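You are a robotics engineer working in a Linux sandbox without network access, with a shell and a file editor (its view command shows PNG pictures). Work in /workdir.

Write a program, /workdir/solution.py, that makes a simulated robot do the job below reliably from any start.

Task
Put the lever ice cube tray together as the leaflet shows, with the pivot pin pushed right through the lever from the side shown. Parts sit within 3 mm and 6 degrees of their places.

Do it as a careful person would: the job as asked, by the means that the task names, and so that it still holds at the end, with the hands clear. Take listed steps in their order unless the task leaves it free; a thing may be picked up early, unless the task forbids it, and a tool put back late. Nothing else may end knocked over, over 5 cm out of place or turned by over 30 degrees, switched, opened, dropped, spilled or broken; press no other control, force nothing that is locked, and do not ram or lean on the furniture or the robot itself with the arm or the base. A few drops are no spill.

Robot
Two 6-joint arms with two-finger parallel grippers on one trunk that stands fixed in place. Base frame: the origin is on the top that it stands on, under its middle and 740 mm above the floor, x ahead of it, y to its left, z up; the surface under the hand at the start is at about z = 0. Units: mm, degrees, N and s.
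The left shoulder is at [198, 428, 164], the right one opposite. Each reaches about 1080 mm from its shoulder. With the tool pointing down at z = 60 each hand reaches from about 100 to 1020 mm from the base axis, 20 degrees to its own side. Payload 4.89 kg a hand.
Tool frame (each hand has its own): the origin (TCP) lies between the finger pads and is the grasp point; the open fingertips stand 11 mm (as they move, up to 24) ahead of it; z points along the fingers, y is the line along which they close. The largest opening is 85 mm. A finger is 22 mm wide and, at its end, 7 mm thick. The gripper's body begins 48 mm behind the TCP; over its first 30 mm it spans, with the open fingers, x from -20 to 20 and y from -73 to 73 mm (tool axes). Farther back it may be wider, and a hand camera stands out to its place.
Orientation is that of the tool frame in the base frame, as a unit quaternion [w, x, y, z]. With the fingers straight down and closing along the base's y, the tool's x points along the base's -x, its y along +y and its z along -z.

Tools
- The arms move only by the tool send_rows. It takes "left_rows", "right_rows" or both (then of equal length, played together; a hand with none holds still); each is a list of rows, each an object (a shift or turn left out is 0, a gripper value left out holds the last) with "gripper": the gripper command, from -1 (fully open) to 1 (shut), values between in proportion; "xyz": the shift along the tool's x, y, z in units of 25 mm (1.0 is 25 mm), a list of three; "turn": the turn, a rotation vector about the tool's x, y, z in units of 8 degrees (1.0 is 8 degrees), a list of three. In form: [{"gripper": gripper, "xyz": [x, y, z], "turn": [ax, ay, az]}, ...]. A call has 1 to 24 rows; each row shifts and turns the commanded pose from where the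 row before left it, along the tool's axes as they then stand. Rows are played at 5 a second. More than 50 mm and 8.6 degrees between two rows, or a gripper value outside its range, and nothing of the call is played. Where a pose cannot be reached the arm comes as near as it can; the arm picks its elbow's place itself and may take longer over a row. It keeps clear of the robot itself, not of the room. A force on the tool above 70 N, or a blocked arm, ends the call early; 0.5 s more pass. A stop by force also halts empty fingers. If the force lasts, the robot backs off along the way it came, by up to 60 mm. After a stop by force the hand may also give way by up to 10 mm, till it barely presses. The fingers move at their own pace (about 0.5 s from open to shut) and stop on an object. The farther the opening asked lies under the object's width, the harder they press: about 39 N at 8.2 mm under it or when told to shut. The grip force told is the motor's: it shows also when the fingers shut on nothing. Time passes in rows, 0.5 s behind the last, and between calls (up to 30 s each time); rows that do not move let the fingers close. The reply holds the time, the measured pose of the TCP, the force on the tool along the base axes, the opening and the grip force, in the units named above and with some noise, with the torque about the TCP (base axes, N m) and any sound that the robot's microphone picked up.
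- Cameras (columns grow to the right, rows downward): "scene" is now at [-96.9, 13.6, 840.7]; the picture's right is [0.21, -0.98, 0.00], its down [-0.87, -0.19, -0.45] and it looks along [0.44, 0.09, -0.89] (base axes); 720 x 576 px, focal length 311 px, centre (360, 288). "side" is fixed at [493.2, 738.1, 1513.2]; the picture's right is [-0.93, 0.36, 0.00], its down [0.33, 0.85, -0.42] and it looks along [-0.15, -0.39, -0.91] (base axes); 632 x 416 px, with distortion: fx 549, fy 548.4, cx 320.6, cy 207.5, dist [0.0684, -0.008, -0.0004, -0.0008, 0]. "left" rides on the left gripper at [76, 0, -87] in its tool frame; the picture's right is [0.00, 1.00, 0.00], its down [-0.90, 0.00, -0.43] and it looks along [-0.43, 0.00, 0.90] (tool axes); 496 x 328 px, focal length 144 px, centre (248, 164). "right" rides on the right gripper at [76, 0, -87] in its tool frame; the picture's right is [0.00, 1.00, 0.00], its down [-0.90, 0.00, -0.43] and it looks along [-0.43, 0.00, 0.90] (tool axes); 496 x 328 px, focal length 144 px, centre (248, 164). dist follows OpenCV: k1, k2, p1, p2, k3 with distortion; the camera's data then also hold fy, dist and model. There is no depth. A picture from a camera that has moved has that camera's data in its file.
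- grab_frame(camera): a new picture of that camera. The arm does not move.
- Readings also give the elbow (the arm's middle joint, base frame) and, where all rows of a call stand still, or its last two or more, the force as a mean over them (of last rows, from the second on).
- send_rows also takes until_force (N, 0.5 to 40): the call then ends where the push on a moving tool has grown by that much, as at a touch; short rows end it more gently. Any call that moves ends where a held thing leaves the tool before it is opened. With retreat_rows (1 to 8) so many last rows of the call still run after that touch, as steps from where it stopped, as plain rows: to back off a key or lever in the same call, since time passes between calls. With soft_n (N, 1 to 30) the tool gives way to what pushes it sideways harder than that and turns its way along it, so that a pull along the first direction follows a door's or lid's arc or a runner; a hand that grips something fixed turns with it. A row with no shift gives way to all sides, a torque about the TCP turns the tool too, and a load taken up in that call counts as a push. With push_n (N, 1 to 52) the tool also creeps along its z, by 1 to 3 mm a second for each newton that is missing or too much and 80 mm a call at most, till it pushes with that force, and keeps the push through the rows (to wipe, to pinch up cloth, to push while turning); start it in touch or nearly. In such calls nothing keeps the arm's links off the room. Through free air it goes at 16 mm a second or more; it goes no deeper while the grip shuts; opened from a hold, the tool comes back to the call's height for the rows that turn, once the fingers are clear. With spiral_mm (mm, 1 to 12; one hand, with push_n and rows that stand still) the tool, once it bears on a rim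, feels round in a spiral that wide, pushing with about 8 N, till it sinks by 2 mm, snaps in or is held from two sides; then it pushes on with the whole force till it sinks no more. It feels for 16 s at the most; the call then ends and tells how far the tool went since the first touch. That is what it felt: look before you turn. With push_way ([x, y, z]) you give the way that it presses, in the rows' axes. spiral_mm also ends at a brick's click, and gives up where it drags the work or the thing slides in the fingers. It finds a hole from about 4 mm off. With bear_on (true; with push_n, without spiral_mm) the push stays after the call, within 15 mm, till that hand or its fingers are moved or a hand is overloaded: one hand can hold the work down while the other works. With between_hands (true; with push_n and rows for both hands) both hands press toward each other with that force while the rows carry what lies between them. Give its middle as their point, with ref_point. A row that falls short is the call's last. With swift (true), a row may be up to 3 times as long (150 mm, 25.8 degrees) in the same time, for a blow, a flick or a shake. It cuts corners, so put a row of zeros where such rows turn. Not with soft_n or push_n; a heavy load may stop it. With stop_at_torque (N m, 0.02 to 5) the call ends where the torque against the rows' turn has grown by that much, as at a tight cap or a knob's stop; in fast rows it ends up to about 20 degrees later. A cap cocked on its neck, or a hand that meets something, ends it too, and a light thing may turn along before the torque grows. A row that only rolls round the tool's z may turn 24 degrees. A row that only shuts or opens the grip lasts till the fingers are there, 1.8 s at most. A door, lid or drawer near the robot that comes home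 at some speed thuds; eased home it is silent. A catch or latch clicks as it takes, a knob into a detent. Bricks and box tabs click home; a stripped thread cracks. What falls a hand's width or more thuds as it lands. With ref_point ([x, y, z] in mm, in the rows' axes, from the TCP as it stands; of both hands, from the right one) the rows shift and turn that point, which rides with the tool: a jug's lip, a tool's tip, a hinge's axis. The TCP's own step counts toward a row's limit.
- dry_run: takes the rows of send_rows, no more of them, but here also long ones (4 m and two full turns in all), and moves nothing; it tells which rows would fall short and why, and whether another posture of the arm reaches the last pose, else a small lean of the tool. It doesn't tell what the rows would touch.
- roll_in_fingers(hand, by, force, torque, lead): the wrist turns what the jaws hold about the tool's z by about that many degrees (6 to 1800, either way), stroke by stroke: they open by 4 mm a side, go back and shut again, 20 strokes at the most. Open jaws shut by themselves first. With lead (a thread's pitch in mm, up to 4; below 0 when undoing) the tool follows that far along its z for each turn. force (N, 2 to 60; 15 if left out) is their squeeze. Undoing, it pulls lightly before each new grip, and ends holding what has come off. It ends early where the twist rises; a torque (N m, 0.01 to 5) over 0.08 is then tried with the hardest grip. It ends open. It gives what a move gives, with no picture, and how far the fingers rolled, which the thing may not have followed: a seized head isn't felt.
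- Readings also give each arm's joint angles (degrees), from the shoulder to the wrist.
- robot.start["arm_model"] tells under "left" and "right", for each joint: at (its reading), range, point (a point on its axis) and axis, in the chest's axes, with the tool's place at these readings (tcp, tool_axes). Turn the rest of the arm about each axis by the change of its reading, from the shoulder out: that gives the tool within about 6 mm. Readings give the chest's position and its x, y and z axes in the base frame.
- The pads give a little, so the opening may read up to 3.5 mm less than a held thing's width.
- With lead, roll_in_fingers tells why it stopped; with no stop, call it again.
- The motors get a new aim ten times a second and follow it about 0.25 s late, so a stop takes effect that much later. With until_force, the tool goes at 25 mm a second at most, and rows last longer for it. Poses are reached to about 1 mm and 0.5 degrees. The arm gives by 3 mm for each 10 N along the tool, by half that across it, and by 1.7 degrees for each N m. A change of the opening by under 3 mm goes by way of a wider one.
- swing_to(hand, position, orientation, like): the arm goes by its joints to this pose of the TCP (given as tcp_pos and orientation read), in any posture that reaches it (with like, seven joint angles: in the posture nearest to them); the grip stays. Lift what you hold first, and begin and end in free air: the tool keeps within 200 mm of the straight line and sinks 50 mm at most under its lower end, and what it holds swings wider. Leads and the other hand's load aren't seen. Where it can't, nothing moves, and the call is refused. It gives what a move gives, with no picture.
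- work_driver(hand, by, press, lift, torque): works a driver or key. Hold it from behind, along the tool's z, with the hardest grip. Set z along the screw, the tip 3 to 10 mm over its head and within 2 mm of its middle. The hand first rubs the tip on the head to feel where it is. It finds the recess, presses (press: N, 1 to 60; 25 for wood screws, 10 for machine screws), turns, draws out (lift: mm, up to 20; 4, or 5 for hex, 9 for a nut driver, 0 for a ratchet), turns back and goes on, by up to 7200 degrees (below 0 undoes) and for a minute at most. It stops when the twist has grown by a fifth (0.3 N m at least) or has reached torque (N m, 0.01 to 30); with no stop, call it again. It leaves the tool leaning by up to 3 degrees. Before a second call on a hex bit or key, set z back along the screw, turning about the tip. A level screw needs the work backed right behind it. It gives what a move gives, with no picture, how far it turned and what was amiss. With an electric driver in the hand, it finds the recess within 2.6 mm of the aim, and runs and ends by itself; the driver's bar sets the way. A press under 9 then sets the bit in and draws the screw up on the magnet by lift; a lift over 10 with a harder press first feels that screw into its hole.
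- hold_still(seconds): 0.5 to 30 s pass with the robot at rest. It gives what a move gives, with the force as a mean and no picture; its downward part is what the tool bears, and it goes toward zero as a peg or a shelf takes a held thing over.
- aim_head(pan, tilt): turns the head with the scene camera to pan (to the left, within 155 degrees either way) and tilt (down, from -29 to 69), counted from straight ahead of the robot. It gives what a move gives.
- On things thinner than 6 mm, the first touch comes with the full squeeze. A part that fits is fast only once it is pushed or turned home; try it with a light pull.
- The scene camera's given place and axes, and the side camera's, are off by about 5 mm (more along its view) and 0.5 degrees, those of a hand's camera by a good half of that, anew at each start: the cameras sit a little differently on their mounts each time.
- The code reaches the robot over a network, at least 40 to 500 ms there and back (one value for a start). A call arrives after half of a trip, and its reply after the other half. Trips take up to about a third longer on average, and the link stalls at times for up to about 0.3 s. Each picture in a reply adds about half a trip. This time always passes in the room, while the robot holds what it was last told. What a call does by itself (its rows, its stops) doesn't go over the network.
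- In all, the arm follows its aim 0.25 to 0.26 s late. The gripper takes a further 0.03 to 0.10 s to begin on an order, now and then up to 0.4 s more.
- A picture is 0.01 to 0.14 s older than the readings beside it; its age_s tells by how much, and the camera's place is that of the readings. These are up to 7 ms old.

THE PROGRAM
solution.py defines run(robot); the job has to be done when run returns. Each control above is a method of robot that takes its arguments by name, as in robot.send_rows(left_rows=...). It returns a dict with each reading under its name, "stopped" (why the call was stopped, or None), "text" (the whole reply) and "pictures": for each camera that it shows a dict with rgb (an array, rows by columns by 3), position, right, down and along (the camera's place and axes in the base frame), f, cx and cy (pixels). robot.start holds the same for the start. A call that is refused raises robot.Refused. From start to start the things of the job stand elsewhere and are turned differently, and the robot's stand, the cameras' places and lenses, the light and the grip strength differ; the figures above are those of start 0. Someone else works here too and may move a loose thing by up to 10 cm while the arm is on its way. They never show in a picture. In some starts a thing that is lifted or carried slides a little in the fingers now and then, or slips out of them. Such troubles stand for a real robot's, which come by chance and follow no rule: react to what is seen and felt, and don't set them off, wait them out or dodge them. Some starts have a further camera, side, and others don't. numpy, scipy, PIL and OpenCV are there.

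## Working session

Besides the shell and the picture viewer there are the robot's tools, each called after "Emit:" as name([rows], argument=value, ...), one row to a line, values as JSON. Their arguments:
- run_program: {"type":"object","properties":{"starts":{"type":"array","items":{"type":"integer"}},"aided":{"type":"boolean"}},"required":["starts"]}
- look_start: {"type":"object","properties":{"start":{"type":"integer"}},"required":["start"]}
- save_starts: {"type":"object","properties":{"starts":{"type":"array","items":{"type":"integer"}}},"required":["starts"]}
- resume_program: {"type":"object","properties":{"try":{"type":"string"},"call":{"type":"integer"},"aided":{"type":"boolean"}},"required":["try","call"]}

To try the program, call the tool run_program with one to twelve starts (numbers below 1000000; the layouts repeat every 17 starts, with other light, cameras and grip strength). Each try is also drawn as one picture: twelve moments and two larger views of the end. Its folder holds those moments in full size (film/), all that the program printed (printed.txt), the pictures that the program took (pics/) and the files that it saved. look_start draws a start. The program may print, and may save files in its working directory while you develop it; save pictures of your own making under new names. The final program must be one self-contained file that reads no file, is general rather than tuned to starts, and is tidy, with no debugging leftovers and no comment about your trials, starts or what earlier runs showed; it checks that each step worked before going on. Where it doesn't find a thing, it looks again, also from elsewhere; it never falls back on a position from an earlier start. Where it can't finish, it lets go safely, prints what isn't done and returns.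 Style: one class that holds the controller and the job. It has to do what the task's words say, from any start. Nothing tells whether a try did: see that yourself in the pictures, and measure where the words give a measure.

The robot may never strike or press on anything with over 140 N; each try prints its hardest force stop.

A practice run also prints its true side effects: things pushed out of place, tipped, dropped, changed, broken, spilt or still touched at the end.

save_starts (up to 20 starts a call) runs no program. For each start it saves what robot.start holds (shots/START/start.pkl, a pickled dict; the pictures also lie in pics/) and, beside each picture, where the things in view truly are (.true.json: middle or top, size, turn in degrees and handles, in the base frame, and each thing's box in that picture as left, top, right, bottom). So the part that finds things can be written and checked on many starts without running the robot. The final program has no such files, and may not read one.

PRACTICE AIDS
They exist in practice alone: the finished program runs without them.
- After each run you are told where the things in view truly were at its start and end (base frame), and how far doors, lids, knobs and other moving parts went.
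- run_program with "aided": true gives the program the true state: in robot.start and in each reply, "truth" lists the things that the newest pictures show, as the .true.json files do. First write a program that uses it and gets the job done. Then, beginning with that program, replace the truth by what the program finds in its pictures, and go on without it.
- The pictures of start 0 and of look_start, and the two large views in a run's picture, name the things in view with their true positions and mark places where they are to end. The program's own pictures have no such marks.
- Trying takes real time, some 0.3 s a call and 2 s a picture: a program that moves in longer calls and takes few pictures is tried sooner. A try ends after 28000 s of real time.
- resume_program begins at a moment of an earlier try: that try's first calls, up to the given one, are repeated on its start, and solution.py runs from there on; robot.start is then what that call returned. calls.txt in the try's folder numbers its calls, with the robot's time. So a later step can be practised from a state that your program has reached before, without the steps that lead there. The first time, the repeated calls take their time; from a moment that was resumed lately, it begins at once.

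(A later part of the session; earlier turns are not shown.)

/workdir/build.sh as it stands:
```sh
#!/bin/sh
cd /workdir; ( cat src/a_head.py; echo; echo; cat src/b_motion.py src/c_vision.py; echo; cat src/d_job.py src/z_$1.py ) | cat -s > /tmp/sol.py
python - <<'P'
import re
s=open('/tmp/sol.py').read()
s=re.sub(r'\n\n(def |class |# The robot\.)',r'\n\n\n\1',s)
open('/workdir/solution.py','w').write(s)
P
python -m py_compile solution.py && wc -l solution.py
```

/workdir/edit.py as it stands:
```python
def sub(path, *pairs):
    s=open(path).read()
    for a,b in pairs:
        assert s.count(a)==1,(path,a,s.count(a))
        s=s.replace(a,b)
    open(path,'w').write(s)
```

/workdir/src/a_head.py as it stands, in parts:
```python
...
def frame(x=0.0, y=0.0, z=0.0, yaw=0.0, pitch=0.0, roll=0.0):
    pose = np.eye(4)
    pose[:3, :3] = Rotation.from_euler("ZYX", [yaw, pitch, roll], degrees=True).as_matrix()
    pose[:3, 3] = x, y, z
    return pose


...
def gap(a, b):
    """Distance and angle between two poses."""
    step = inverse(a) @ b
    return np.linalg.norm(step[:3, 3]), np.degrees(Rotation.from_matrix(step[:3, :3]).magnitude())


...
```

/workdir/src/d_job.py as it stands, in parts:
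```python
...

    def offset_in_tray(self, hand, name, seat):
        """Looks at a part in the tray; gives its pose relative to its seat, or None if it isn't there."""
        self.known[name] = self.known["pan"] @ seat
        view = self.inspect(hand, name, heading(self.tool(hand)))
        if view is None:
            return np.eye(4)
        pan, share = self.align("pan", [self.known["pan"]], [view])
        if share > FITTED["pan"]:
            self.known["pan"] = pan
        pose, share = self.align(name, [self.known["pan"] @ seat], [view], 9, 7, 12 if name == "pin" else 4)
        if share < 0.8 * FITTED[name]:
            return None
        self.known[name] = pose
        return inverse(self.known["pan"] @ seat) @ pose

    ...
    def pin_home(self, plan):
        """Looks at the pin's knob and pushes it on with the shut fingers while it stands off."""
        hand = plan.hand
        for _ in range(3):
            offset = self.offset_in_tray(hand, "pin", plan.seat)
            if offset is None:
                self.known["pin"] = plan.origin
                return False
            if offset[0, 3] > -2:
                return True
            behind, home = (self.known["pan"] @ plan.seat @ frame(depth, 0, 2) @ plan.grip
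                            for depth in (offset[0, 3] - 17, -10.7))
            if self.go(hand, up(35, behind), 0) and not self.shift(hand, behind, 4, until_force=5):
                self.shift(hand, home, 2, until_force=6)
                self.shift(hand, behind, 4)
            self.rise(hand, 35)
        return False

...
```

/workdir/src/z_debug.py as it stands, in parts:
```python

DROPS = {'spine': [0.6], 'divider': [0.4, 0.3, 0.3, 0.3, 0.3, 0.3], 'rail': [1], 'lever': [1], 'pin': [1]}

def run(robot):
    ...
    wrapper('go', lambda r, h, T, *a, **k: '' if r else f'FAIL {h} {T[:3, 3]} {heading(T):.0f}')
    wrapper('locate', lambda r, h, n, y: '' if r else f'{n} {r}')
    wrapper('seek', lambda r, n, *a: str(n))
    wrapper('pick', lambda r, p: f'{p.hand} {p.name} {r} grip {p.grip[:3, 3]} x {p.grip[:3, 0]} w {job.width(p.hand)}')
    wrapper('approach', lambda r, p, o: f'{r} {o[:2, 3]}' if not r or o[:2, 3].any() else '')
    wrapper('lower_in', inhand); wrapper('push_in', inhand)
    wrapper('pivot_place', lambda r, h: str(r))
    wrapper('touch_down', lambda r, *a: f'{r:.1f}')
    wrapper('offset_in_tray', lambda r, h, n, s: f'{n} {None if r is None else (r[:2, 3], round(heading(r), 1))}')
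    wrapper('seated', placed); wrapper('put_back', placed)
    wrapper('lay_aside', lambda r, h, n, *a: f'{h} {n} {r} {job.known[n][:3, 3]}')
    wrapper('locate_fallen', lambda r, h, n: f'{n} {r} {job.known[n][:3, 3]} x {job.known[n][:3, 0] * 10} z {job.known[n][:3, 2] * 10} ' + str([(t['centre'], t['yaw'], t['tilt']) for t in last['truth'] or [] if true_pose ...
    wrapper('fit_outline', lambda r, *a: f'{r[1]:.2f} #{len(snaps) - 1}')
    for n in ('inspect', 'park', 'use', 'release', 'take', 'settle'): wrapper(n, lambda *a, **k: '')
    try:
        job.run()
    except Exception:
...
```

View /workdir/v/a.png

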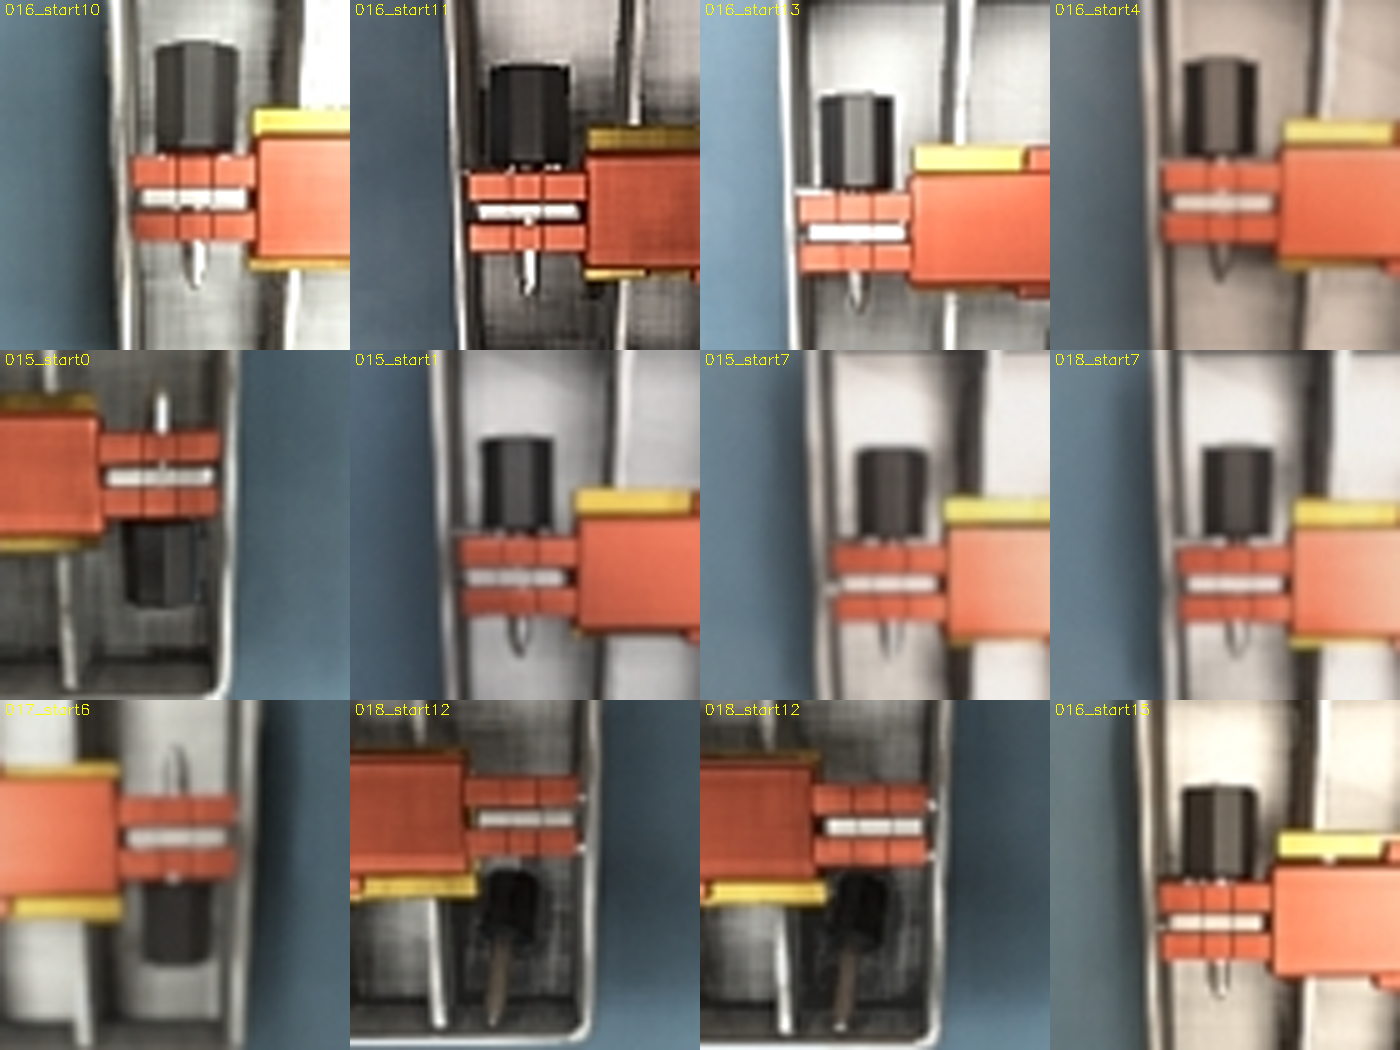

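```bash
cd /workdir && python - <<'P'
from edit import sub
sub('src/d_job.py',
('''    def offset_in_tray(self, hand, name, seat):
        """Looks at a part in the tray; gives its pose relative to its seat, or None if it isn't there."""
        self.known[name] = self.known["pan"] @ seat
''','''    def offset_in_tray(self, hand, name, seat, aside=0):
        """Looks at a part in the tray; gives its pose relative to its seat, or None if it isn't there."""
        self.known[name] = self.known["pan"] @ frame(aside) @ seat
'''),
('''        """Looks at the pin's knob and pushes it on with the shut fingers while it stands off."""
        hand = plan.hand
        for _ in range(3):
            offset = self.offset_in_tray(hand, "pin", plan.seat)
            if offset is None:
                self.known["pin"] = plan.origin
                return False
            if offset[0, 3] > -2:
                return True
            behind, home = (self.known["pan"] @ plan.seat @ frame(depth, 0, 2) @ plan.grip
                            for depth in (offset[0, 3] - 17, -10.7))
''','''        """Looks at the pin's knob and pushes it on with the shut fingers while it stands off.

        Two views agree on the pin's place only if it is up in the lever.
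        """
        hand = plan.hand
        for _ in range(3):
            offsets = [self.offset_in_tray(hand, "pin", plan.seat, aside) for aside in (25, -25)]
            if any(offset is None for offset in offsets) or gap(*offsets)[0] > 5:
                self.known["pin"] = plan.origin
                return False
            short = -np.mean(offsets, axis=0)[0, 3]
            if short < 2:
                return True
            behind, home = (self.known["pan"] @ plan.seat @ frame(depth, 0, 2) @ plan.grip
                            for depth in (-short - 17, -10.7))
'''))
sub('src/z_debug.py',
("DROPS = {'spine': [0.6], 'divider': [0.4, 0.3, 0.3, 0.3, 0.3, 0.3], 'rail': [1], 'lever': [1], 'pin': [1]}","DROPS = {}"),
("lambda r, h, n, s: f'{n} {None if r is None","lambda r, h, n, *s: f'{n} {None if r is None"))
P
./build.sh debug
```

```text
1437 solution.py
```

Emit:
run_program(starts=[34,35,36,37,38,39,40,41,42,43,44,45], aided=true)

```text
start 34: the program ran to its end; ended at 622 s after 369 calls; force stops 0; side effects: none; picture: runs/019_start34/film.png
truly, at the start (base frame, mm): ice cube pan middle [280.0, 109.0, 19.0], turned 66.0 degrees; slotted spine middle [504.0, -207.0, 36.0], turned -117.0 degrees; divider middle [311.0, 530.0, 29.0], turned -59.0 degrees; divider middle [332.0, 494.0, 29.0], turned -59.0 degrees; divider middle [354.0, 458.0, 29.0], turned -59.0 degrees; divider middle [375.0, 422.0, 29.0], turned -59.0 degrees; divider middle [397.0, 386.0, 29.0], turned -59.0 degrees; divider middle [418.0, 350.0, 29.0], turned -59.0 degrees; link rail middle [282.0, -216.0, 18.0], turned -97.0 degrees; lever middle [143.0, -196.0, 10.0], turned 136.0 degrees; pivot pin middle [444.0, -24.0, 7.0], turned -107.0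 degrees; leaflet middle [603.0, 229.0, 133.0], turned -93.0 degrees; spine stand middle [504.0, -207.0, 8.0], turned -117.0 degrees; rail rest middle [282.0, -216.0, 6.0], turned -97.0 degrees
truly, at the end (base frame, mm): ice cube pan middle [280.0, 107.0, 19.0], turned 66.0 degrees; slotted spine middle [280.0, 107.0, 35.0], turned -114.0 degrees; divider middle [245.0, 29.0, 28.0], turned -114.0 degrees; divider middle [259.0, 61.0, 28.0], turned -113.0 degrees; divider middle [273.0, 92.0, 28.0], turned -114.0 degrees; divider middle [287.0, 123.0, 28.0], turned -114.0 degrees; divider middle [300.0, 154.0, 28.0], turned -114.0 degrees; divider middle [314.0, 185.0, 28.0], turned -114.0 degrees; link rail middle [279.0, 108.0, 42.0], turned -113.0 degrees; lever middle [274.0, 92.0, 57.0], turned -114.0 degrees; pivot pin middle [233.0, 10.0, 58.0], turned -115.0 degrees
['The tray is assembled.\n']

start 35: the program ran to its end; ended at 619 s after 317 calls; force stops 0; side effects: none; picture: runs/019_start35/film.png
truly, at the start (base frame, mm): ice cube pan middle [231.0, 40.0, 19.0], turned -49.0 degrees; slotted spine middle [435.0, -297.0, 36.0], turned -77.0 degrees; divider middle [282.0, 437.0, 29.0], turned -118.0 degrees; divider middle [263.0, 400.0, 29.0], turned -118.0 degrees; divider middle [243.0, 363.0, 29.0], turned -118.0 degrees; divider middle [224.0, 326.0, 29.0], turned -118.0 degrees; divider middle [204.0, 288.0, 29.0], turned -118.0 degrees; divider middle [185.0, 251.0, 29.0], turned -118.0 degrees; link rail middle [301.0, -212.0, 18.0], turned -77.0 degrees; lever middle [144.0, -189.0, 10.0], turned 134.0 degrees; pivot pin middle [451.0, 12.0, 7.0], turned -77.0 degrees; leaflet middle [595.0, -62.0,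 133.0], turned -90.0 degrees; rail rest middle [301.0, -212.0, 6.0], turned -77.0 degrees; spine stand middle [435.0, -297.0, 8.0], turned -77.0 degrees
truly, at the end (base frame, mm): ice cube pan middle [230.0, 40.0, 19.0], turned -48.0 degrees; slotted spine middle [230.0, 40.0, 35.0], turned 132.0 degrees; divider middle [173.0, 103.0, 28.0], turned 132.0 degrees; divider middle [196.0, 78.0, 28.0], turned 132.0 degrees; divider middle [218.0, 53.0, 28.0], turned 132.0 degrees; divider middle [241.0, 27.0, 28.0], turned 132.0 degrees; divider middle [264.0, 2.0, 28.0], turned 132.0 degrees; divider middle [286.0, -24.0, 28.0], turned 132.0 degrees; link rail middle [230.0, 39.0, 42.0], turned -48.0 degrees; lever middle [219.0, 52.0, 57.0], turned 132.0 degrees; pivot pin middle [161.0, 123.0, 58.0], turned 132.0 degrees
['The tray is assembled.\n']

start 36: the program ran to its end; ended at 590 s after 373 calls; force stops 0; side effects: none; picture: runs/019_start36/film.png
truly, at the start (base frame, mm): ice cube pan middle [218.0, -10.0, 19.0], turned 6.0 degrees; slotted spine middle [442.0, -345.0, 36.0], turned -91.0 degrees; divider middle [283.0, 439.0, 29.0], turned -88.0 degrees; divider middle [284.0, 397.0, 29.0], turned -88.0 degrees; divider middle [285.0, 355.0, 29.0], turned -88.0 degrees; divider middle [287.0, 313.0, 29.0], turned -88.0 degrees; divider middle [288.0, 271.0, 29.0], turned -88.0 degrees; divider middle [289.0, 229.0, 29.0], turned -88.0 degrees; link rail middle [350.0, -306.0, 18.0], turned -97.0 degrees; lever middle [106.0, -209.0, 10.0], turned -149.0 degrees; pivot pin middle [442.0, -25.0, 7.0], turned -73.0 degrees; leaflet middle [652.0, -95.0, 133.0], turned -75.0 degrees; rail rest middle [350.0, -306.0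, 6.0], turned -97.0 degrees; spine stand middle [442.0, -345.0, 8.0], turned -91.0 degrees
truly, at the end (base frame, mm): ice cube pan middle [219.0, -10.0, 19.0], turned 6.0 degrees; slotted spine middle [219.0, -9.0, 35.0], turned 6.0 degrees; divider middle [304.0, -1.0, 28.0], turned -174.0 degrees; divider middle [270.0, -4.0, 28.0], turned -174.0 degrees; divider middle [236.0, -8.0, 28.0], turned -174.0 degrees; divider middle [203.0, -11.0, 28.0], turned -174.0 degrees; divider middle [169.0, -14.0, 28.0], turned -174.0 degrees; divider middle [135.0, -18.0, 28.0], turned -174.0 degrees; link rail middle [218.0, -9.0, 42.0], turned 6.0 degrees; lever middle [235.0, -7.0, 57.0], turned 6.0 degrees; pivot pin middle [328.0, -3.0, 58.0], turned 6.0 degrees
['The tray is assembled.\n']

start 37: the program ran to its end; ended at 871 s after 532 calls; force stops 0; side effects: none; picture: runs/019_start37/film.png
truly, at the start (base frame, mm): ice cube pan middle [375.0, -15.0, 19.0], turned -169.0 degrees; slotted spine middle [468.0, -450.0, 36.0], turned -77.0 degrees; divider middle [360.0, 317.0, 29.0], turned -86.0 degrees; divider middle [363.0, 275.0, 29.0], turned -86.0 degrees; divider middle [366.0, 233.0, 29.0], turned -86.0 degrees; divider middle [369.0, 191.0, 29.0], turned -86.0 degrees; divider middle [372.0, 149.0, 29.0], turned -86.0 degrees; divider middle [375.0, 107.0, 29.0], turned -86.0 degrees; link rail middle [339.0, -429.0, 18.0], turned -114.0 degrees; lever middle [191.0, -496.0, 10.0], turned -101.0 degrees; pivot pin middle [414.0, -251.0, 7.0], turned -70.0 degrees; divider stand middle [367.0, 212.0, 9.0], turned -86.0 degrees; leaflet middle [657.0, -48.0, 133.0], turned -99.0 degrees; spine stand middle [468.0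, -450.0, 8.0], turned -77.0 degrees
truly, at the end (base frame, mm): ice cube pan middle [373.0, 5.0, 19.0], turned -160.0 degrees; slotted spine middle [373.0, 6.0, 35.0], turned 20.0 degrees; divider middle [422.0, 22.0, 28.0], turned -159.0 degrees; divider middle [390.0, 11.0, 28.0], turned -160.0 degrees; divider middle [358.0, -1.0, 28.0], turned -160.0 degrees; divider middle [325.0, -12.0, 28.0], turned -160.0 degrees; divider middle [293.0, -23.0, 28.0], turned -160.0 degrees; divider middle [454.0, 34.0, 28.0], turned 19.0 degrees; link rail middle [373.0, 5.0, 42.0], turned 19.0 degrees; lever middle [387.0, 12.0, 57.0], turned 20.0 degrees; pivot pin middle [475.0, 39.0, 58.0], turned 20.0 degrees
['The tray is assembled.\n']

start 38: the program ran to its end; ended at 475 s after 339 calls; force stops 0; side effects: none; picture: runs/019_start38/film.png
truly, at the start (base frame, mm): ice cube pan middle [241.0, -33.0, 19.0], turned 107.0 degrees; slotted spine middle [467.0, -288.0, 36.0], turned -90.0 degrees; divider middle [312.0, 356.0, 29.0], turned -116.0 degrees; divider middle [293.0, 319.0, 29.0], turned -116.0 degrees; divider middle [275.0, 281.0, 29.0], turned -116.0 degrees; divider middle [256.0, 243.0, 29.0], turned -116.0 degrees; divider middle [237.0, 205.0, 29.0], turned -116.0 degrees; divider middle [219.0, 168.0, 29.0], turned -116.0 degrees; link rail middle [384.0, -313.0, 18.0], turned -88.0 degrees; lever middle [303.0, -335.0, 10.0], turned -81.0 degrees; pivot pin middle [286.0, -198.0, 7.0], turned -95.0 degrees; leaflet middle [662.0, -72.0, 133.0], turned -95.0 degrees; spine stand middle [467.0, -288.0, 8.0], turned -90.0 degrees; rail rest middle [384.0, -313.0, 6.0], turned -88.0 degrees; divider stand middle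 [265.0, 262.0, 9.0], turned -116.0 degrees
truly, at the end (base frame, mm): ice cube pan middle [241.0, -34.0, 19.0], turned 107.0 degrees; slotted spine middle [241.0, -34.0, 35.0], turned -73.0 degrees; divider middle [265.0, -116.0, 28.0], turned 107.0 degrees; divider middle [255.0, -83.0, 28.0], turned 106.0 degrees; divider middle [245.0, -50.0, 28.0], turned 107.0 degrees; divider middle [236.0, -18.0, 28.0], turned -73.0 degrees; divider middle [226.0, 15.0, 28.0], turned -73.0 degrees; divider middle [216.0, 47.0, 28.0], turned -73.0 degrees; link rail middle [240.0, -34.0, 42.0], turned -73.0 degrees; lever middle [244.0, -50.0, 57.0], turned -72.0 degrees; pivot pin middle [269.0, -139.0, 58.0], turned -73.0 degrees
['The tray is assembled.\n']

start 39: the program ran to its end; ended at 622 s after 470 calls; force stops 0; side effects: none; picture: runs/019_start39/film.png
truly, at the start (base frame, mm): ice cube pan middle [201.0, -99.0, 19.0], turned 29.0 degrees; slotted spine middle [493.0, -401.0, 36.0], turned -72.0 degrees; divider middle [266.0, 331.0, 29.0], turned -89.0 degrees; divider middle [267.0, 289.0, 29.0], turned -89.0 degrees; divider middle [267.0, 247.0, 29.0], turned -89.0 degrees; divider middle [268.0, 205.0, 29.0], turned -89.0 degrees; divider middle [268.0, 163.0, 29.0], turned -89.0 degrees; divider middle [269.0, 121.0, 29.0], turned -89.0 degrees; link rail middle [366.0, -326.0, 18.0], turned -65.0 degrees; lever middle [192.0, -307.0, 10.0], turned 157.0 degrees; pivot pin middle [479.0, -89.0, 7.0], turned -121.0 degrees; leaflet middle [665.0, 37.0, 133.0], turned -91.0 degrees; spine stand middle [493.0, -401.0, 8.0], turned -72.0 degrees; rail rest middle [366.0, -326.0, 6.0], turned -65.0 degrees
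truly, at the end (base frame, mm): ice cube pan middle [202.0, -103.0, 19.0], turned 29.0 degrees; slotted spine middle [202.0, -103.0, 35.0], turned 29.0 degrees; divider middle [276.0, -62.0, 28.0], turned -151.0 degrees; divider middle [247.0, -78.0, 28.0], turned -151.0 degrees; divider middle [217.0, -95.0, 28.0], turned -151.0 degrees; divider middle [187.0, -111.0, 28.0], turned -151.0 degrees; divider middle [157.0, -128.0, 28.0], turned -151.0 degrees; divider middle [127.0, -144.0, 28.0], turned -151.0 degrees; link rail middle [203.0, -102.0, 42.0], turned 29.0 degrees; lever middle [215.0, -95.0, 57.0], turned 29.0 degrees; pivot pin middle [298.0, -54.0, 58.0], turned 28.0 degrees
['The tray is assembled.\n']

start 40: the program ran to its end; ended at 549 s after 371 calls; force stops 0; side effects: none; picture: runs/019_start40/film.png
truly, at the start (base frame, mm): ice cube pan middle [275.0, 28.0, 19.0], turned 177.0 degrees; slotted spine middle [378.0, -330.0, 36.0], turned -81.0 degrees; divider middle [252.0, 399.0, 29.0], turned -59.0 degrees; divider middle [273.0, 363.0, 29.0], turned -59.0 degrees; divider middle [295.0, 327.0, 29.0], turned -59.0 degrees; divider middle [316.0, 291.0, 29.0], turned -59.0 degrees; divider middle [338.0, 255.0, 29.0], turned -59.0 degrees; divider middle [359.0, 219.0, 29.0], turned -59.0 degrees; link rail middle [279.0, -217.0, 18.0], turned -88.0 degrees; lever middle [72.0, -253.0, 10.0], turned -161.0 degrees; pivot pin middle [368.0, -77.0, 7.0], turned -54.0 degrees; leaflet middle [558.0, -58.0, 133.0], turned -80.0 degrees; divider stand middle [306.0, 309.0, 9.0], turned -59.0 degrees
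truly, at the end (base frame, mm): ice cube pan middle [278.0, 29.0, 19.0], turned 177.0 degrees; slotted spine middle [278.0, 29.0, 35.0], turned -3.0 degrees; divider middle [363.0, 25.0, 28.0], turned 177.0 degrees; divider middle [329.0, 27.0, 28.0], turned 177.0 degrees; divider middle [295.0, 28.0, 28.0], turned 177.0 degrees; divider middle [261.0, 30.0, 28.0], turned 177.0 degrees; divider middle [227.0, 31.0, 28.0], turned 177.0 degrees; divider middle [193.0, 33.0, 28.0], turned 177.0 degrees; link rail middle [278.0, 29.0, 42.0], turned -3.0 degrees; lever middle [294.0, 28.0, 57.0], turned -2.0 degrees; pivot pin middle [386.0, 20.0, 58.0], turned -2.0 degrees
['The tray is assembled.\n']

start 41: the program ran to its end; ended at 1627 s after 690 calls; force stops 0; side effects: none; picture: runs/019_start41/film.png
truly, at the start (base frame, mm): ice cube pan middle [336.0, 40.0, 19.0], turned -13.0 degrees; slotted spine middle [366.0, -237.0, 36.0], turned -119.0 degrees; divider middle [288.0, 421.0, 29.0], turned -118.0 degrees; divider middle [269.0, 383.0, 29.0], turned -118.0 degrees; divider middle [249.0, 346.0, 29.0], turned -118.0 degrees; divider middle [230.0, 309.0, 29.0], turned -118.0 degrees; divider middle [210.0, 272.0, 29.0], turned -118.0 degrees; divider middle [191.0, 235.0, 29.0], turned -118.0 degrees; link rail middle [259.0, -309.0, 18.0], turned -88.0 degrees; lever middle [112.0, -233.0, 10.0], turned 40.0 degrees; pivot pin middle [338.0, -87.0, 7.0], turned -97.0 degrees; leaflet middle [645.0, 59.0, 133.0], turned -76.0 degrees; spine stand middle [366.0, -237.0, 8.0], turned -119.0 degrees
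truly, at the end (base frame, mm): ice cube pan middle [339.0, 40.0, 19.0], turned -13.0 degrees; slotted spine middle [339.0, 40.0, 35.0], turned -13.0 degrees; divider middle [422.0, 20.0, 28.0], turned 167.0 degrees; divider middle [389.0, 28.0, 28.0], turned 167.0 degrees; divider middle [355.0, 36.0, 28.0], turned 167.0 degrees; divider middle [322.0, 44.0, 28.0], turned 167.0 degrees; divider middle [289.0, 51.0, 28.0], turned 167.0 degrees; divider middle [256.0, 59.0, 28.0], turned 167.0 degrees; link rail middle [338.0, 40.0, 42.0], turned -13.0 degrees; lever middle [354.0, 36.0, 57.0], turned -12.0 degrees; pivot pin middle [443.0, 12.0, 58.0], turned -14.0 degrees
["Not done: pivot pin (the pin doesn't go into its place).\n"]

start 42: the program ran to its end; ended at 487 s after 324 calls; force stops 0; side effects: none; picture: runs/019_start42/film.png
truly, at the start (base frame, mm): ice cube pan middle [267.0, -46.0, 19.0], turned -93.0 degrees; slotted spine middle [488.0, -332.0, 36.0], turned -113.0 degrees; divider middle [449.0, 394.0, 29.0], turned -110.0 degrees; divider middle [435.0, 355.0, 29.0], turned -110.0 degrees; divider middle [421.0, 315.0, 29.0], turned -110.0 degrees; divider middle [407.0, 276.0, 29.0], turned -110.0 degrees; divider middle [393.0, 236.0, 29.0], turned -110.0 degrees; divider middle [379.0, 196.0, 29.0], turned -110.0 degrees; link rail middle [381.0, -249.0, 18.0], turned -85.0 degrees; lever middle [226.0, -288.0, 10.0], turned 18.0 degrees; pivot pin middle [394.0, -71.0, 7.0], turned -66.0 degrees; leaflet middle [682.0, -76.0, 133.0], turned -82.0 degrees; divider stand middle [414.0, 295.0, 9.0], turned -110.0 degrees; rail rest middle [381.0, -249.0, 6.0], turned -85.0 degrees; spine stand middle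 [488.0, -332.0, 8.0], turned -113.0 degrees
truly, at the end (base frame, mm): ice cube pan middle [265.0, -49.0, 19.0], turned -93.0 degrees; slotted spine middle [266.0, -49.0, 35.0], turned -93.0 degrees; divider middle [260.0, -134.0, 28.0], turned -93.0 degrees; divider middle [262.0, -100.0, 28.0], turned -94.0 degrees; divider middle [264.0, -66.0, 28.0], turned -93.0 degrees; divider middle [266.0, -32.0, 28.0], turned -93.0 degrees; divider middle [268.0, 2.0, 28.0], turned -93.0 degrees; divider middle [270.0, 35.0, 28.0], turned -93.0 degrees; link rail middle [265.0, -50.0, 42.0], turned -93.0 degrees; lever middle [265.0, -65.0, 57.0], turned -93.0 degrees; pivot pin middle [255.0, -156.0, 57.0], turned -94.0 degrees
['The tray is assembled.\n']

start 43: the program ran to its end; ended at 1299 s after 828 calls; force stops 0; side effects: none; picture: runs/019_start43/film.png
truly, at the start (base frame, mm): ice cube pan middle [185.0, 119.0, 19.0], turned 71.0 degrees; slotted spine middle [424.0, -206.0, 36.0], turned -98.0 degrees; divider middle [433.0, 450.0, 29.0], turned -113.0 degrees; divider middle [417.0, 411.0, 29.0], turned -113.0 degrees; divider middle [400.0, 372.0, 29.0], turned -113.0 degrees; divider middle [384.0, 334.0, 29.0], turned -113.0 degrees; divider middle [367.0, 295.0, 29.0], turned -113.0 degrees; divider middle [350.0, 257.0, 29.0], turned -113.0 degrees; link rail middle [339.0, -102.0, 18.0], turned -82.0 degrees; lever middle [164.0, -235.0, 10.0], turned -104.0 degrees; pivot pin middle [384.0, 84.0, 7.0], turned -83.0 degrees; leaflet middle [648.0, 89.0, 133.0], turned -83.0 degrees; divider stand middle [392.0, 353.0, 9.0], turned -113.0 degrees; rail rest middle [339.0, -102.0, 6.0], turned -82.0 degrees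; spine stand middle [424.0, -206.0, 8.0], turned -98.0 degrees
truly, at the end (base frame, mm): ice cube pan middle [142.0, 130.0, 19.0], turned 89.0 degrees; slotted spine middle [141.0, 129.0, 35.0], turned 89.0 degrees; divider middle [143.0, 214.0, 28.0], turned -91.0 degrees; divider middle [142.0, 180.0, 28.0], turned -91.0 degrees; divider middle [142.0, 146.0, 28.0], turned -91.0 degrees; divider middle [142.0, 112.0, 28.0], turned -91.0 degrees; divider middle [141.0, 78.0, 28.0], turned -90.0 degrees; divider middle [141.0, 44.0, 28.0], turned -91.0 degrees; link rail middle [143.0, 129.0, 42.0], turned -91.0 degrees; lever middle [149.0, 145.0, 56.0], turned 89.0 degrees; pivot pin middle [153.0, 237.0, 58.0], turned 89.0 degrees
["Not done: pivot pin (the pin doesn't go into its place).\n"]

start 44: the program ran to its end; ended at 610 s after 387 calls; force stops 0; side effects: none; picture: runs/019_start44/film.png
truly, at the start (base frame, mm): ice cube pan middle [171.0, 146.0, 19.0], turned -174.0 degrees; slotted spine middle [404.0, -266.0, 36.0], turned -65.0 degrees; divider middle [390.0, 505.0, 29.0], turned -119.0 degrees; divider middle [370.0, 468.0, 29.0], turned -119.0 degrees; divider middle [349.0, 431.0, 29.0], turned -119.0 degrees; divider middle [329.0, 395.0, 29.0], turned -119.0 degrees; divider middle [308.0, 358.0, 29.0], turned -119.0 degrees; divider middle [288.0, 321.0, 29.0], turned -119.0 degrees; link rail middle [240.0, -194.0, 18.0], turned -72.0 degrees; lever middle [120.0, -164.0, 10.0], turned -94.0 degrees; pivot pin middle [391.0, -25.0, 7.0], turned -93.0 degrees; leaflet middle [653.0, 151.0, 133.0], turned -107.0 degrees; spine stand middle [404.0, -266.0, 8.0], turned -65.0 degrees; divider stand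 middle [339.0, 413.0, 9.0], turned -119.0 degrees; rail rest middle [240.0, -194.0, 6.0], turned -72.0 degrees
truly, at the end (base frame, mm): ice cube pan middle [171.0, 150.0, 19.0], turned -173.0 degrees; slotted spine middle [170.0, 151.0, 35.0], turned 7.0 degrees; divider middle [255.0, 161.0, 28.0], turned -173.0 degrees; divider middle [221.0, 157.0, 28.0], turned -173.0 degrees; divider middle [187.0, 152.0, 28.0], turned -173.0 degrees; divider middle [153.0, 148.0, 28.0], turned -173.0 degrees; divider middle [120.0, 144.0, 28.0], turned -173.0 degrees; divider middle [86.0, 140.0, 28.0], turned -173.0 degrees; link rail middle [171.0, 150.0, 42.0], turned 7.0 degrees; lever middle [186.0, 153.0, 57.0], turned 8.0 degrees; pivot pin middle [278.0, 160.0, 58.0], turned 7.0 degrees
['The tray is assembled.\n']

start 45: the program ran to its end; ended at 577 s after 353 calls; force stops 0; side effects: none; picture: runs/019_start45/film.png
truly, at the start (base frame, mm): ice cube pan middle [196.0, -126.0, 19.0], turned -72.0 degrees; slotted spine middle [486.0, -424.0, 36.0], turned -94.0 degrees; divider middle [452.0, 298.0, 29.0], turned -119.0 degrees; divider middle [432.0, 261.0, 29.0], turned -119.0 degrees; divider middle [412.0, 225.0, 29.0], turned -119.0 degrees; divider middle [391.0, 188.0, 29.0], turned -119.0 degrees; divider middle [371.0, 151.0, 29.0], turned -119.0 degrees; divider middle [351.0, 114.0, 29.0], turned -119.0 degrees; link rail middle [384.0, -354.0, 18.0], turned -101.0 degrees; lever middle [260.0, -394.0, 10.0], turned -74.0 degrees; pivot pin middle [457.0, -126.0, 7.0], turned -89.0 degrees; leaflet middle [670.0, -233.0, 133.0], turned -103.0 degrees; divider stand middle [402.0, 206.0, 9.0], turned -119.0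 degrees; spine stand middle [486.0, -424.0, 8.0], turned -94.0 degrees; rail rest middle [384.0, -354.0, 6.0], turned -101.0 degrees
truly, at the end (base frame, mm): ice cube pan middle [194.0, -127.0, 19.0], turned -72.0 degrees; slotted spine middle [194.0, -127.0, 35.0], turned 108.0 degrees; divider middle [168.0, -46.0, 28.0], turned 108.0 degrees; divider middle [179.0, -79.0, 28.0], turned 108.0 degrees; divider middle [189.0, -111.0, 28.0], turned 108.0 degrees; divider middle [199.0, -143.0, 28.0], turned 108.0 degrees; divider middle [210.0, -176.0, 28.0], turned -72.0 degrees; divider middle [220.0, -208.0, 28.0], turned -72.0 degrees; link rail middle [195.0, -127.0, 42.0], turned -72.0 degrees; lever middle [190.0, -112.0, 57.0], turned 108.0 degrees; pivot pin middle [165.0, -23.0, 58.0], turned 107.0 degrees
['The tray is assembled.\n']
```

```bash
cd /workdir && for s in 34 35 36 37 38 39 40 41 42 43 44 45; do echo -n "$s: "; grep END runs/019_start$s/log.txt | cut -c1-220; done; echo; awk '/seated lever True/{f=1} f' runs/019_start41/log.txt | grep -v "go FAIL" | cut -c1-200 | head -50
```

```text
34:  621  END [('spine', [0.0, 0.0, 16.0], 0, 1), ('rail', [-0.5, -1.3, 23.0], 1, 0), ('lever', [16.1, 0.6, 38.0], 0, 0), ('pin', [107.7, -3.5, 39.0], -1, 96)]
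35:  618  END [('spine', [0.0, 0.0, 16.0], 0, 0), ('rail', [-0.7, 0.7, 23.0], 0, 0), ('lever', [16.3, 0.3, 38.0], 0, 0), ('pin', [107.9, -3.3, 39.0], 0, 95)]
36:  589  END [('spine', [0.1, 1.0, 16.0], 0, 1), ('rail', [-0.9, 1.1, 23.0], 0, 0), ('lever', [16.2, 1.5, 38.0], 0, 0), ('pin', [109.2, -3.3, 39.0], 0, 95)]
37:  870  END [('spine', [0.3, 0.9, 16.0], 0, 2), ('rail', [0.0, 0.0, 23.0], -1, 0), ('lever', [15.5, 1.9, 38.0], 0, 0), ('pin', [107.5, -2.5, 39.0], 0, 96)]
38:  475  END [('spine', [0.0, 0.0, 16.0], 0, 1), ('rail', [-0.3, -1.0, 23.0], 0, 0), ('lever', [16.2, -1.7, 38.0], 1, 0), ('pin', [108.6, -3.3, 39.0], 0, 95)]
39:  622  END [('spine', [0.0, 0.0, 16.0], 0, 1), ('rail', [1.4, 0.4, 23.0], 0, 0), ('lever', [15.2, 0.8, 38.0], 0, 0), ('pin', [107.7, -3.3, 39.0], -1, 96)]
40:  549  END [('spine', [0.0, 0.0, 16.0], 0, 0), ('rail', [0.0, 0.0, 23.0], 0, 0), ('lever', [16.0, -0.2, 38.0], 1, 0), ('pin', [108.3, -3.6, 39.0], 1, 95)]
41: 1626  END [('spine', [0.0, 0.0, 16.0], 0, 1), ('rail', [-1.0, -0.2, 23.0], 0, 0), ('lever', [15.5, -0.5, 38.0], 1, 0), ('pin', [107.6, -3.6, 39.0], -1, 96)]
42:  487  END [('spine', [-0.1, 1.0, 16.0], 0, 2), ('rail', [1.0, 0.1, 23.0], 0, 0), ('lever', [16.0, 0.9, 38.0], 0, 0), ('pin', [107.4, -3.7, 38.0], -1, 95)]
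43: 1299  END [('spine', [-1.0, 1.0, 16.0], 0, 2), ('rail', [-1.0, -1.0, 23.0], 0, 0), ('lever', [15.1, -6.9, 37.0], 0, 2), ('pin', [107.1, -10.0, 39.0], 0, 93)]
44:  610  END [('spine', [-0.9, 1.1, 16.0], 0, 1), ('rail', [0.0, 0.0, 23.0], 0, 0), ('lever', [15.3, 1.1, 38.0], 1, 0), ('pin', [107.4, -3.6, 39.0], 0, 95)]
45:  576  END [('spine', [0.0, 0.0, 16.0], 0, 0), ('rail', [-0.3, -1.0, 23.0], 0, 0), ('lever', [15.5, -0.8, 38.0], 0, 0), ('pin', [107.9, -4.2, 39.0], -1, 96)]

 526  seated lever True
 528    align pin 0.82 err [ 0.5 -0.5  0. ] -0.1 tilt 90 #37
 538   pick right pin True grip [-16.7   0.   26. ] x [-1.  0. -0.] w 14.9
 541     align pan 0.91 err [-0.5 -0.6  0. ] -0.1 tilt 0 #38
 544   approach True [-32.   0.]
 548    align pan 0.79 err [-1.1 -0.2  0. ] -0.3 tilt 0 #39
 548   pivot_place [442.5  15.3   0. ]
 551    align pan 0.81 err [-0.5 -0.5  0. ] -0.1 tilt 0 #40
 551   pivot_place [443.1  15.2   0. ]
 554    align pan 0.83 err [-0.3 -0.5  0. ] -0.2 tilt 0 #41
 554   pivot_place [443.3  15.1   0. ]
 556  push_in pin True off [-0.8 -0.  -0.1] F [ 0.  -0.3  0. ] w 14.9
 560    align pan 0.81 err [-0.6 -0.5  0. ] -0.1 tilt 0 #42
 560    align pin 0.66 err [ 0.4 -6.8  3.5] 5.9 tilt 96 #42
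 560   offset_in_tray pin (array([ 0., -7.]), np.float64(5.0))
 562    align pan 0.94 err [-0.5 -0.5  0. ] -0.2 tilt 0 #43
 562    align pin 0.68 err [-0.3 -0.   3.5] -1.9 tilt 96 #43
 562   offset_in_tray pin (array([-0.3, -0.1]), np.float64(-2.7))
 562  seated pin False
 567    align pin 0.64 err [-273.2  110.2  -47. ] 103.1 tilt 96 #44
 570    align pin 0.56 err [-410.5   91.9  -47. ] -78.8 tilt 96 #45
 572    align pin 0.44 err [-293.8  127.2  -47. ] -73.5 tilt 96 #46
 572   locate pin False
 604    search pin 0.51 err [212.  516.5 -47. ] -70.4 tilt 96
 604   seek ['pin']
 651    search pin 0.38 err [237.3 471.1 -47. ] -99.5 tilt 96
 651    align pin 0.36 err [237.  468.6 -47. ] -94.1 tilt 96 #51
 651   locate pin False
 678    search pin 0.46 err [211.8 517.  -47. ] -67.6 tilt 96
 678   seek ['pin']
 726    search pin 0.38 err [237.7 472.8 -47. ] -101.3 tilt 96
 726    align pin 0.39 err [237.1 468.6 -47. ] -94.9 tilt 96 #56
 726   locate pin False
 752    search pin 0.54 err [211.3 518.9 -47. ] -71.3 tilt 96
 752   seek ['pin']
 800    search pin 0.37 err [237.8 471.1 -47. ] -99.4 tilt 96
 800    align pin 0.38 err [237.5 468.2 -47. ] -89.9 tilt 96 #61
 800   locate pin False
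 827    search pin 0.49 err [209.7 519.  -47. ] -75.0 tilt 96
 827   seek ['pin']
 867    search pin 0.37 err [236.1 472.  -47. ] -103.2 tilt 96
 867    align pin 0.41 err [237.2 468.3 -47. ] -91.5 tilt 96 #66
 867   locate pin False
 894    search pin 0.53 err [211.  516.3 -47. ] -70.4 tilt 96
 894   seek ['pin']
 942    search pin 0.38 err [236.5 471.6 -47. ] -104.1 tilt 96
 942    align pin 0.37 err [236.8 468.3 -47. ] -94.1 tilt 96 #71
 942   locate pin False
 968    search pin 0.55 err [211.9 516.9 -47. ] -74.1 tilt 96
 968   seek ['pin']
```

```bash
cd /workdir && awk '/seated rail True/{f=1} f' runs/019_start43/log.txt | grep -v "go FAIL" | cut -c1-170 | head -130
```

```text
 403  seated rail True
 406    align lever 0.51 err [-0.3  0.2  0. ] -0.3 tilt 0 #33
 420   pick right lever False grip [-8.   0.  26.9] x [-1.   0.  -0.2] w 45.6
 424    align lever 0.33 err [1.9 0.3 0. ] 178.6 tilt 0 #34
 424   locate lever False
 454    search lever 0.50 err [-10.7   0.8   0. ] 178.6 tilt 0
 454   seek ['lever']
 458    align lever 0.41 err [0.6 0.1 0. ] 0.2 tilt 0 #39
 473   pick right lever True grip [-12.5   0.   27.3] x [-0.9  0.  -0.3] w 22.0
 479     search pan 0.46 err [-47.4   1.2   0. ] -0.8 tilt 0
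 479     align pan 0.70 err [-0.3  0.8  0. ] 0.2 tilt 0 #40
 481   approach True [-2.  -0.4]
 490  lower_in lever True off [-3.4 -0.9  0.1] F [1.7 0.3 1.2] w 22.0
 498   touch_down -0.2
 498  seated lever True
 501    align pin 0.60 err [-0.7 -0.1  0. ] 0.2 tilt 90 #41
 509   pick right pin True grip [-15.7   0.   24.8] x [-1.  0. -0.] w 14.8
 514     align pan 0.87 err [-0.1  0.4  0. ] 0.0 tilt 0 #42
 517   approach True [-32.   0.]
 520    align pan 0.79 err [-1.8  0.8  0. ] 0.1 tilt 0 #43
 520   pivot_place [202.5 226.3   0. ]
 523    align pan 0.62 err [-1.2 -0.3  0. ] 0.3 tilt 0 #44
 523   pivot_place [188.8 229.    0. ]
 532   touch_down 0.6
 536      INHAND pin [ 0.9 -0.2  2.6] tilt 96
 536     align pan 0.85 err [-0.3 -0.2  0. ] 0.4 tilt 0 #45
 540   approach True [-32.   1.]
 543    INHAND pin [ 1.  -0.1  1.8] tilt 94
 543    align pan 0.76 err [-1.8 -0.1  0. ] 0.4 tilt 0 #46
 543   pivot_place [188.4 228.5   0. ]
 546    INHAND pin [ 1.2 -0.5  2.4] tilt 94
 546    align pan 0.71 err [-0.6  0.3  0. ] 0.0 tilt 0 #47
 546   pivot_place [173.5 231.9   0. ]
 556   touch_down -0.3
 559      INHAND pin [0.9 0.3 2.3] tilt 94
 559     align pan 0.79 err [-20.5   0.7   0. ] 0.2 tilt 0 #48
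 561      INHAND pin [0.6 0.4 2. ] tilt 94
 561     search pan 0.59 err [-1.7 -1.8  0. ] 0.5 tilt 0
 561     align pan 0.84 err [0.4 0.7 0. ] 0.1 tilt 0 #49
 562      INHAND pin [0.4 0.  1.6] tilt 94
 562     search pan 0.60 err [-25.6  -0.4   0. ] 0.5 tilt 0
 562     align pan 0.85 err [0.7 0.6 0. ] 0.1 tilt 0 #50
 566   approach True [-32.    2.5]
 570    INHAND pin [ 0.6 -0.1  2.1] tilt 94
 570    align pan 0.75 err [-0.4 -0.2  0. ] 0.2 tilt 0 #51
 570   pivot_place [172.6 232.1   0. ]
 572    align pan 0.75 err [-1.4  0.   0. ] -0.2 tilt 0 #52
 572   pivot_place [157.8 233.9   0. ]
 581   touch_down -0.2
 585     align pan 0.85 err [0.  0.4 0. ] -0.2 tilt 0 #53
 585   approach False [-32.   -1.5]
 585  push_in pin False off [-13.   82.2 -79.9] F [0.1 0.4 0.5] w 14.8
 596  put_back pin None
 613    align pin 0.78 err [-0.2  0.   0. ] 0.9 tilt 90 #54
 627   pick left pin True grip [-15.9   0.   25.1] x [-1.  0. -0.] w 14.9
 634     align pan 0.90 err [0.3 0.6 0. ] -0.1 tilt 0 #55
 637   approach True [-32.   0.]
 640    align pan 0.78 err [0.2 0.8 0. ] 0.0 tilt 0 #56
 640   pivot_place [156.7 235.5   0. ]
 643    align pan 0.79 err [-0.   0.8  0. ] 0.0 tilt 0 #57
 643   pivot_place [156.7 235.3   0. ]
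 645    align pan 0.79 err [0.6 0.1 0. ] 0.2 tilt 0 #58
 645   pivot_place [156.1 235.9   0. ]
 646  push_in pin True off [-0.  -0.8 -0.1] F [ 1.7 -0.2 -0.3] w 14.9
 652    align pan 0.86 err [0.1 0.6 0. ] -0.2 tilt 0 #59
 652    align pin 0.64 err [0.6 1.3 0.5] -0.8 tilt 91 #59
 652   offset_in_tray pin (array([-8. ,  1.9]), np.float64(-1.6))
 654    align pan 0.85 err [0.2 0.5 0. ] -0.2 tilt 0 #60
 654    align pin 0.58 err [ 1.2 -0.7  0.5] -3.4 tilt 91 #60
 654   offset_in_tray pin (array([-7.1,  0.1]), np.float64(-4.2))
 668    align pan 0.87 err [-0.5  0.4  0. ] 0.5 tilt 0 #61
 668    align pin 0.53 err [-0.1  0.8  1.5] 1.1 tilt 93 #61
 668   offset_in_tray pin (array([-7.4,  1.2]), np.float64(0.6))
 670    align pan 0.88 err [-0.7  0.6  0. ] 0.5 tilt 0 #62
 670    align pin 0.67 err [15.  -3.8  1.5] 3.8 tilt 93 #62
 670   offset_in_tray pin (array([ 7.4, -3.7]), np.float64(3.3))
 670  seated pin False
 674    align pin 0.42 err [-185.2  263.8  -49. ] -0.1 tilt 93 #63
 680   locate pin False
 702    search pin 0.47 err [-403.3  765.9  -49. ] -174.3 tilt 93
 702   seek ['pin']
 713    search pin 0.39 err [-315.1  902.9  -49. ] 148.2 tilt 93
 713    align pin 0.43 err [-302.3  906.6  -49. ] 62.8 tilt 93 #68
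 720   locate pin False
 748    search pin 0.48 err [-404.3  765.7  -49. ] -169.6 tilt 93
 748   seek ['pin']
 760    search pin 0.37 err [-354.4  848.2  -49. ] -174.3 tilt 93
 760    align pin 0.44 err [-341.1  852.1  -49. ] 65.6 tilt 93 #73
 766   locate pin False
 794    search pin 0.48 err [ 74.4   1.4 -49. ] 161.3 tilt 93
 794   seek ['pin']
 815    align pin 0.31 err [-41.7 -11.8 -49. ] 1.6 tilt 93 #78
 815   locate pin False
 840    search pin 0.48 err [171.  -98.1 -49. ] -175.2 tilt 93
 840   seek ['pin']
 862    search pin 0.37 err [ 116.2 -112.1  -49. ] 155.7 tilt 93
 862    align pin 0.40 err [ 113.3 -111.8  -49. ] 165.1 tilt 93 #83
 862   locate pin False
 886    search pin 0.49 err [-401.2  766.7  -49. ] -169.6 tilt 93
 886   seek ['pin']
 897    search pin 0.36 err [-350.5  852.6  -49. ] -176.2 tilt 93
 897    align pin 0.51 err [-337.3  863.8  -49. ] 46.8 tilt 93 #88
 900    search pin 0.35 err [-292.   925.3  -49. ] -151.8 tilt 93
 900    align pin 0.46 err [-277.9  934.1  -49. ] 66.4 tilt 93 #89
 906   locate pin False
 933    search pin 0.46 err [-409.9  763.7  -49. ] -159.3 tilt 93
 933   seek ['pin']
 944    search pin 0.38 err [-355.1  847.5  -49. ] -162.1 tilt 93
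 944    align pin 0.42 err [-346.9  855.6  -49. ] 42.0 tilt 93 #94
 950   locate pin False
 978    search pin 0.47 err [ 71.7  -0.6 -49. ] -169.6 tilt 93
 978   seek ['pin']
 996    align pin 0.54 err [-34.3 -10.6 -49. ] -4.4 tilt 93 #99
 999    search pin 0.35 err [-165.6  -32.2  -49. ] 165.0 tilt 93
 999    align pin 0.42 err [-161.9  -35.2  -49. ] -122.4 tilt 93 #100
 999   locate pin False
1022    search pin 0.47 err [-398.3  766.   -49. ] -174.3 tilt 93
1022   seek ['pin']
1033    search pin 0.43 err [-302.3  912.   -49. ] 165.0 tilt 93
1033    align pin 0.63 err [-298.   904.7  -49. ] -138.4 tilt 93 #105
1036    search pin 0.31 err [-253.9  804.8  -49. ] -176.2 tilt 93
1036   locate pin False
1063    search pin 0.47 err [-405.3  763.8  -49. ] -159.3 tilt 93
1063   seek ['pin']
1074    search pin 0.39 err [-354.1  844.9  -49. ] -164.9 tilt 93
1074    align pin 0.41 err [-344.4  853.4  -49. ] 37.3 tilt 93 #111
1080   locate pin False
1108    search pin 0.47 err [-404.7  764.6  -49. ] -168.7 tilt 93
1108   seek ['pin']
1119    search pin 0.37 err [-354.3  848.1  -49. ] -173.4 tilt 93
```

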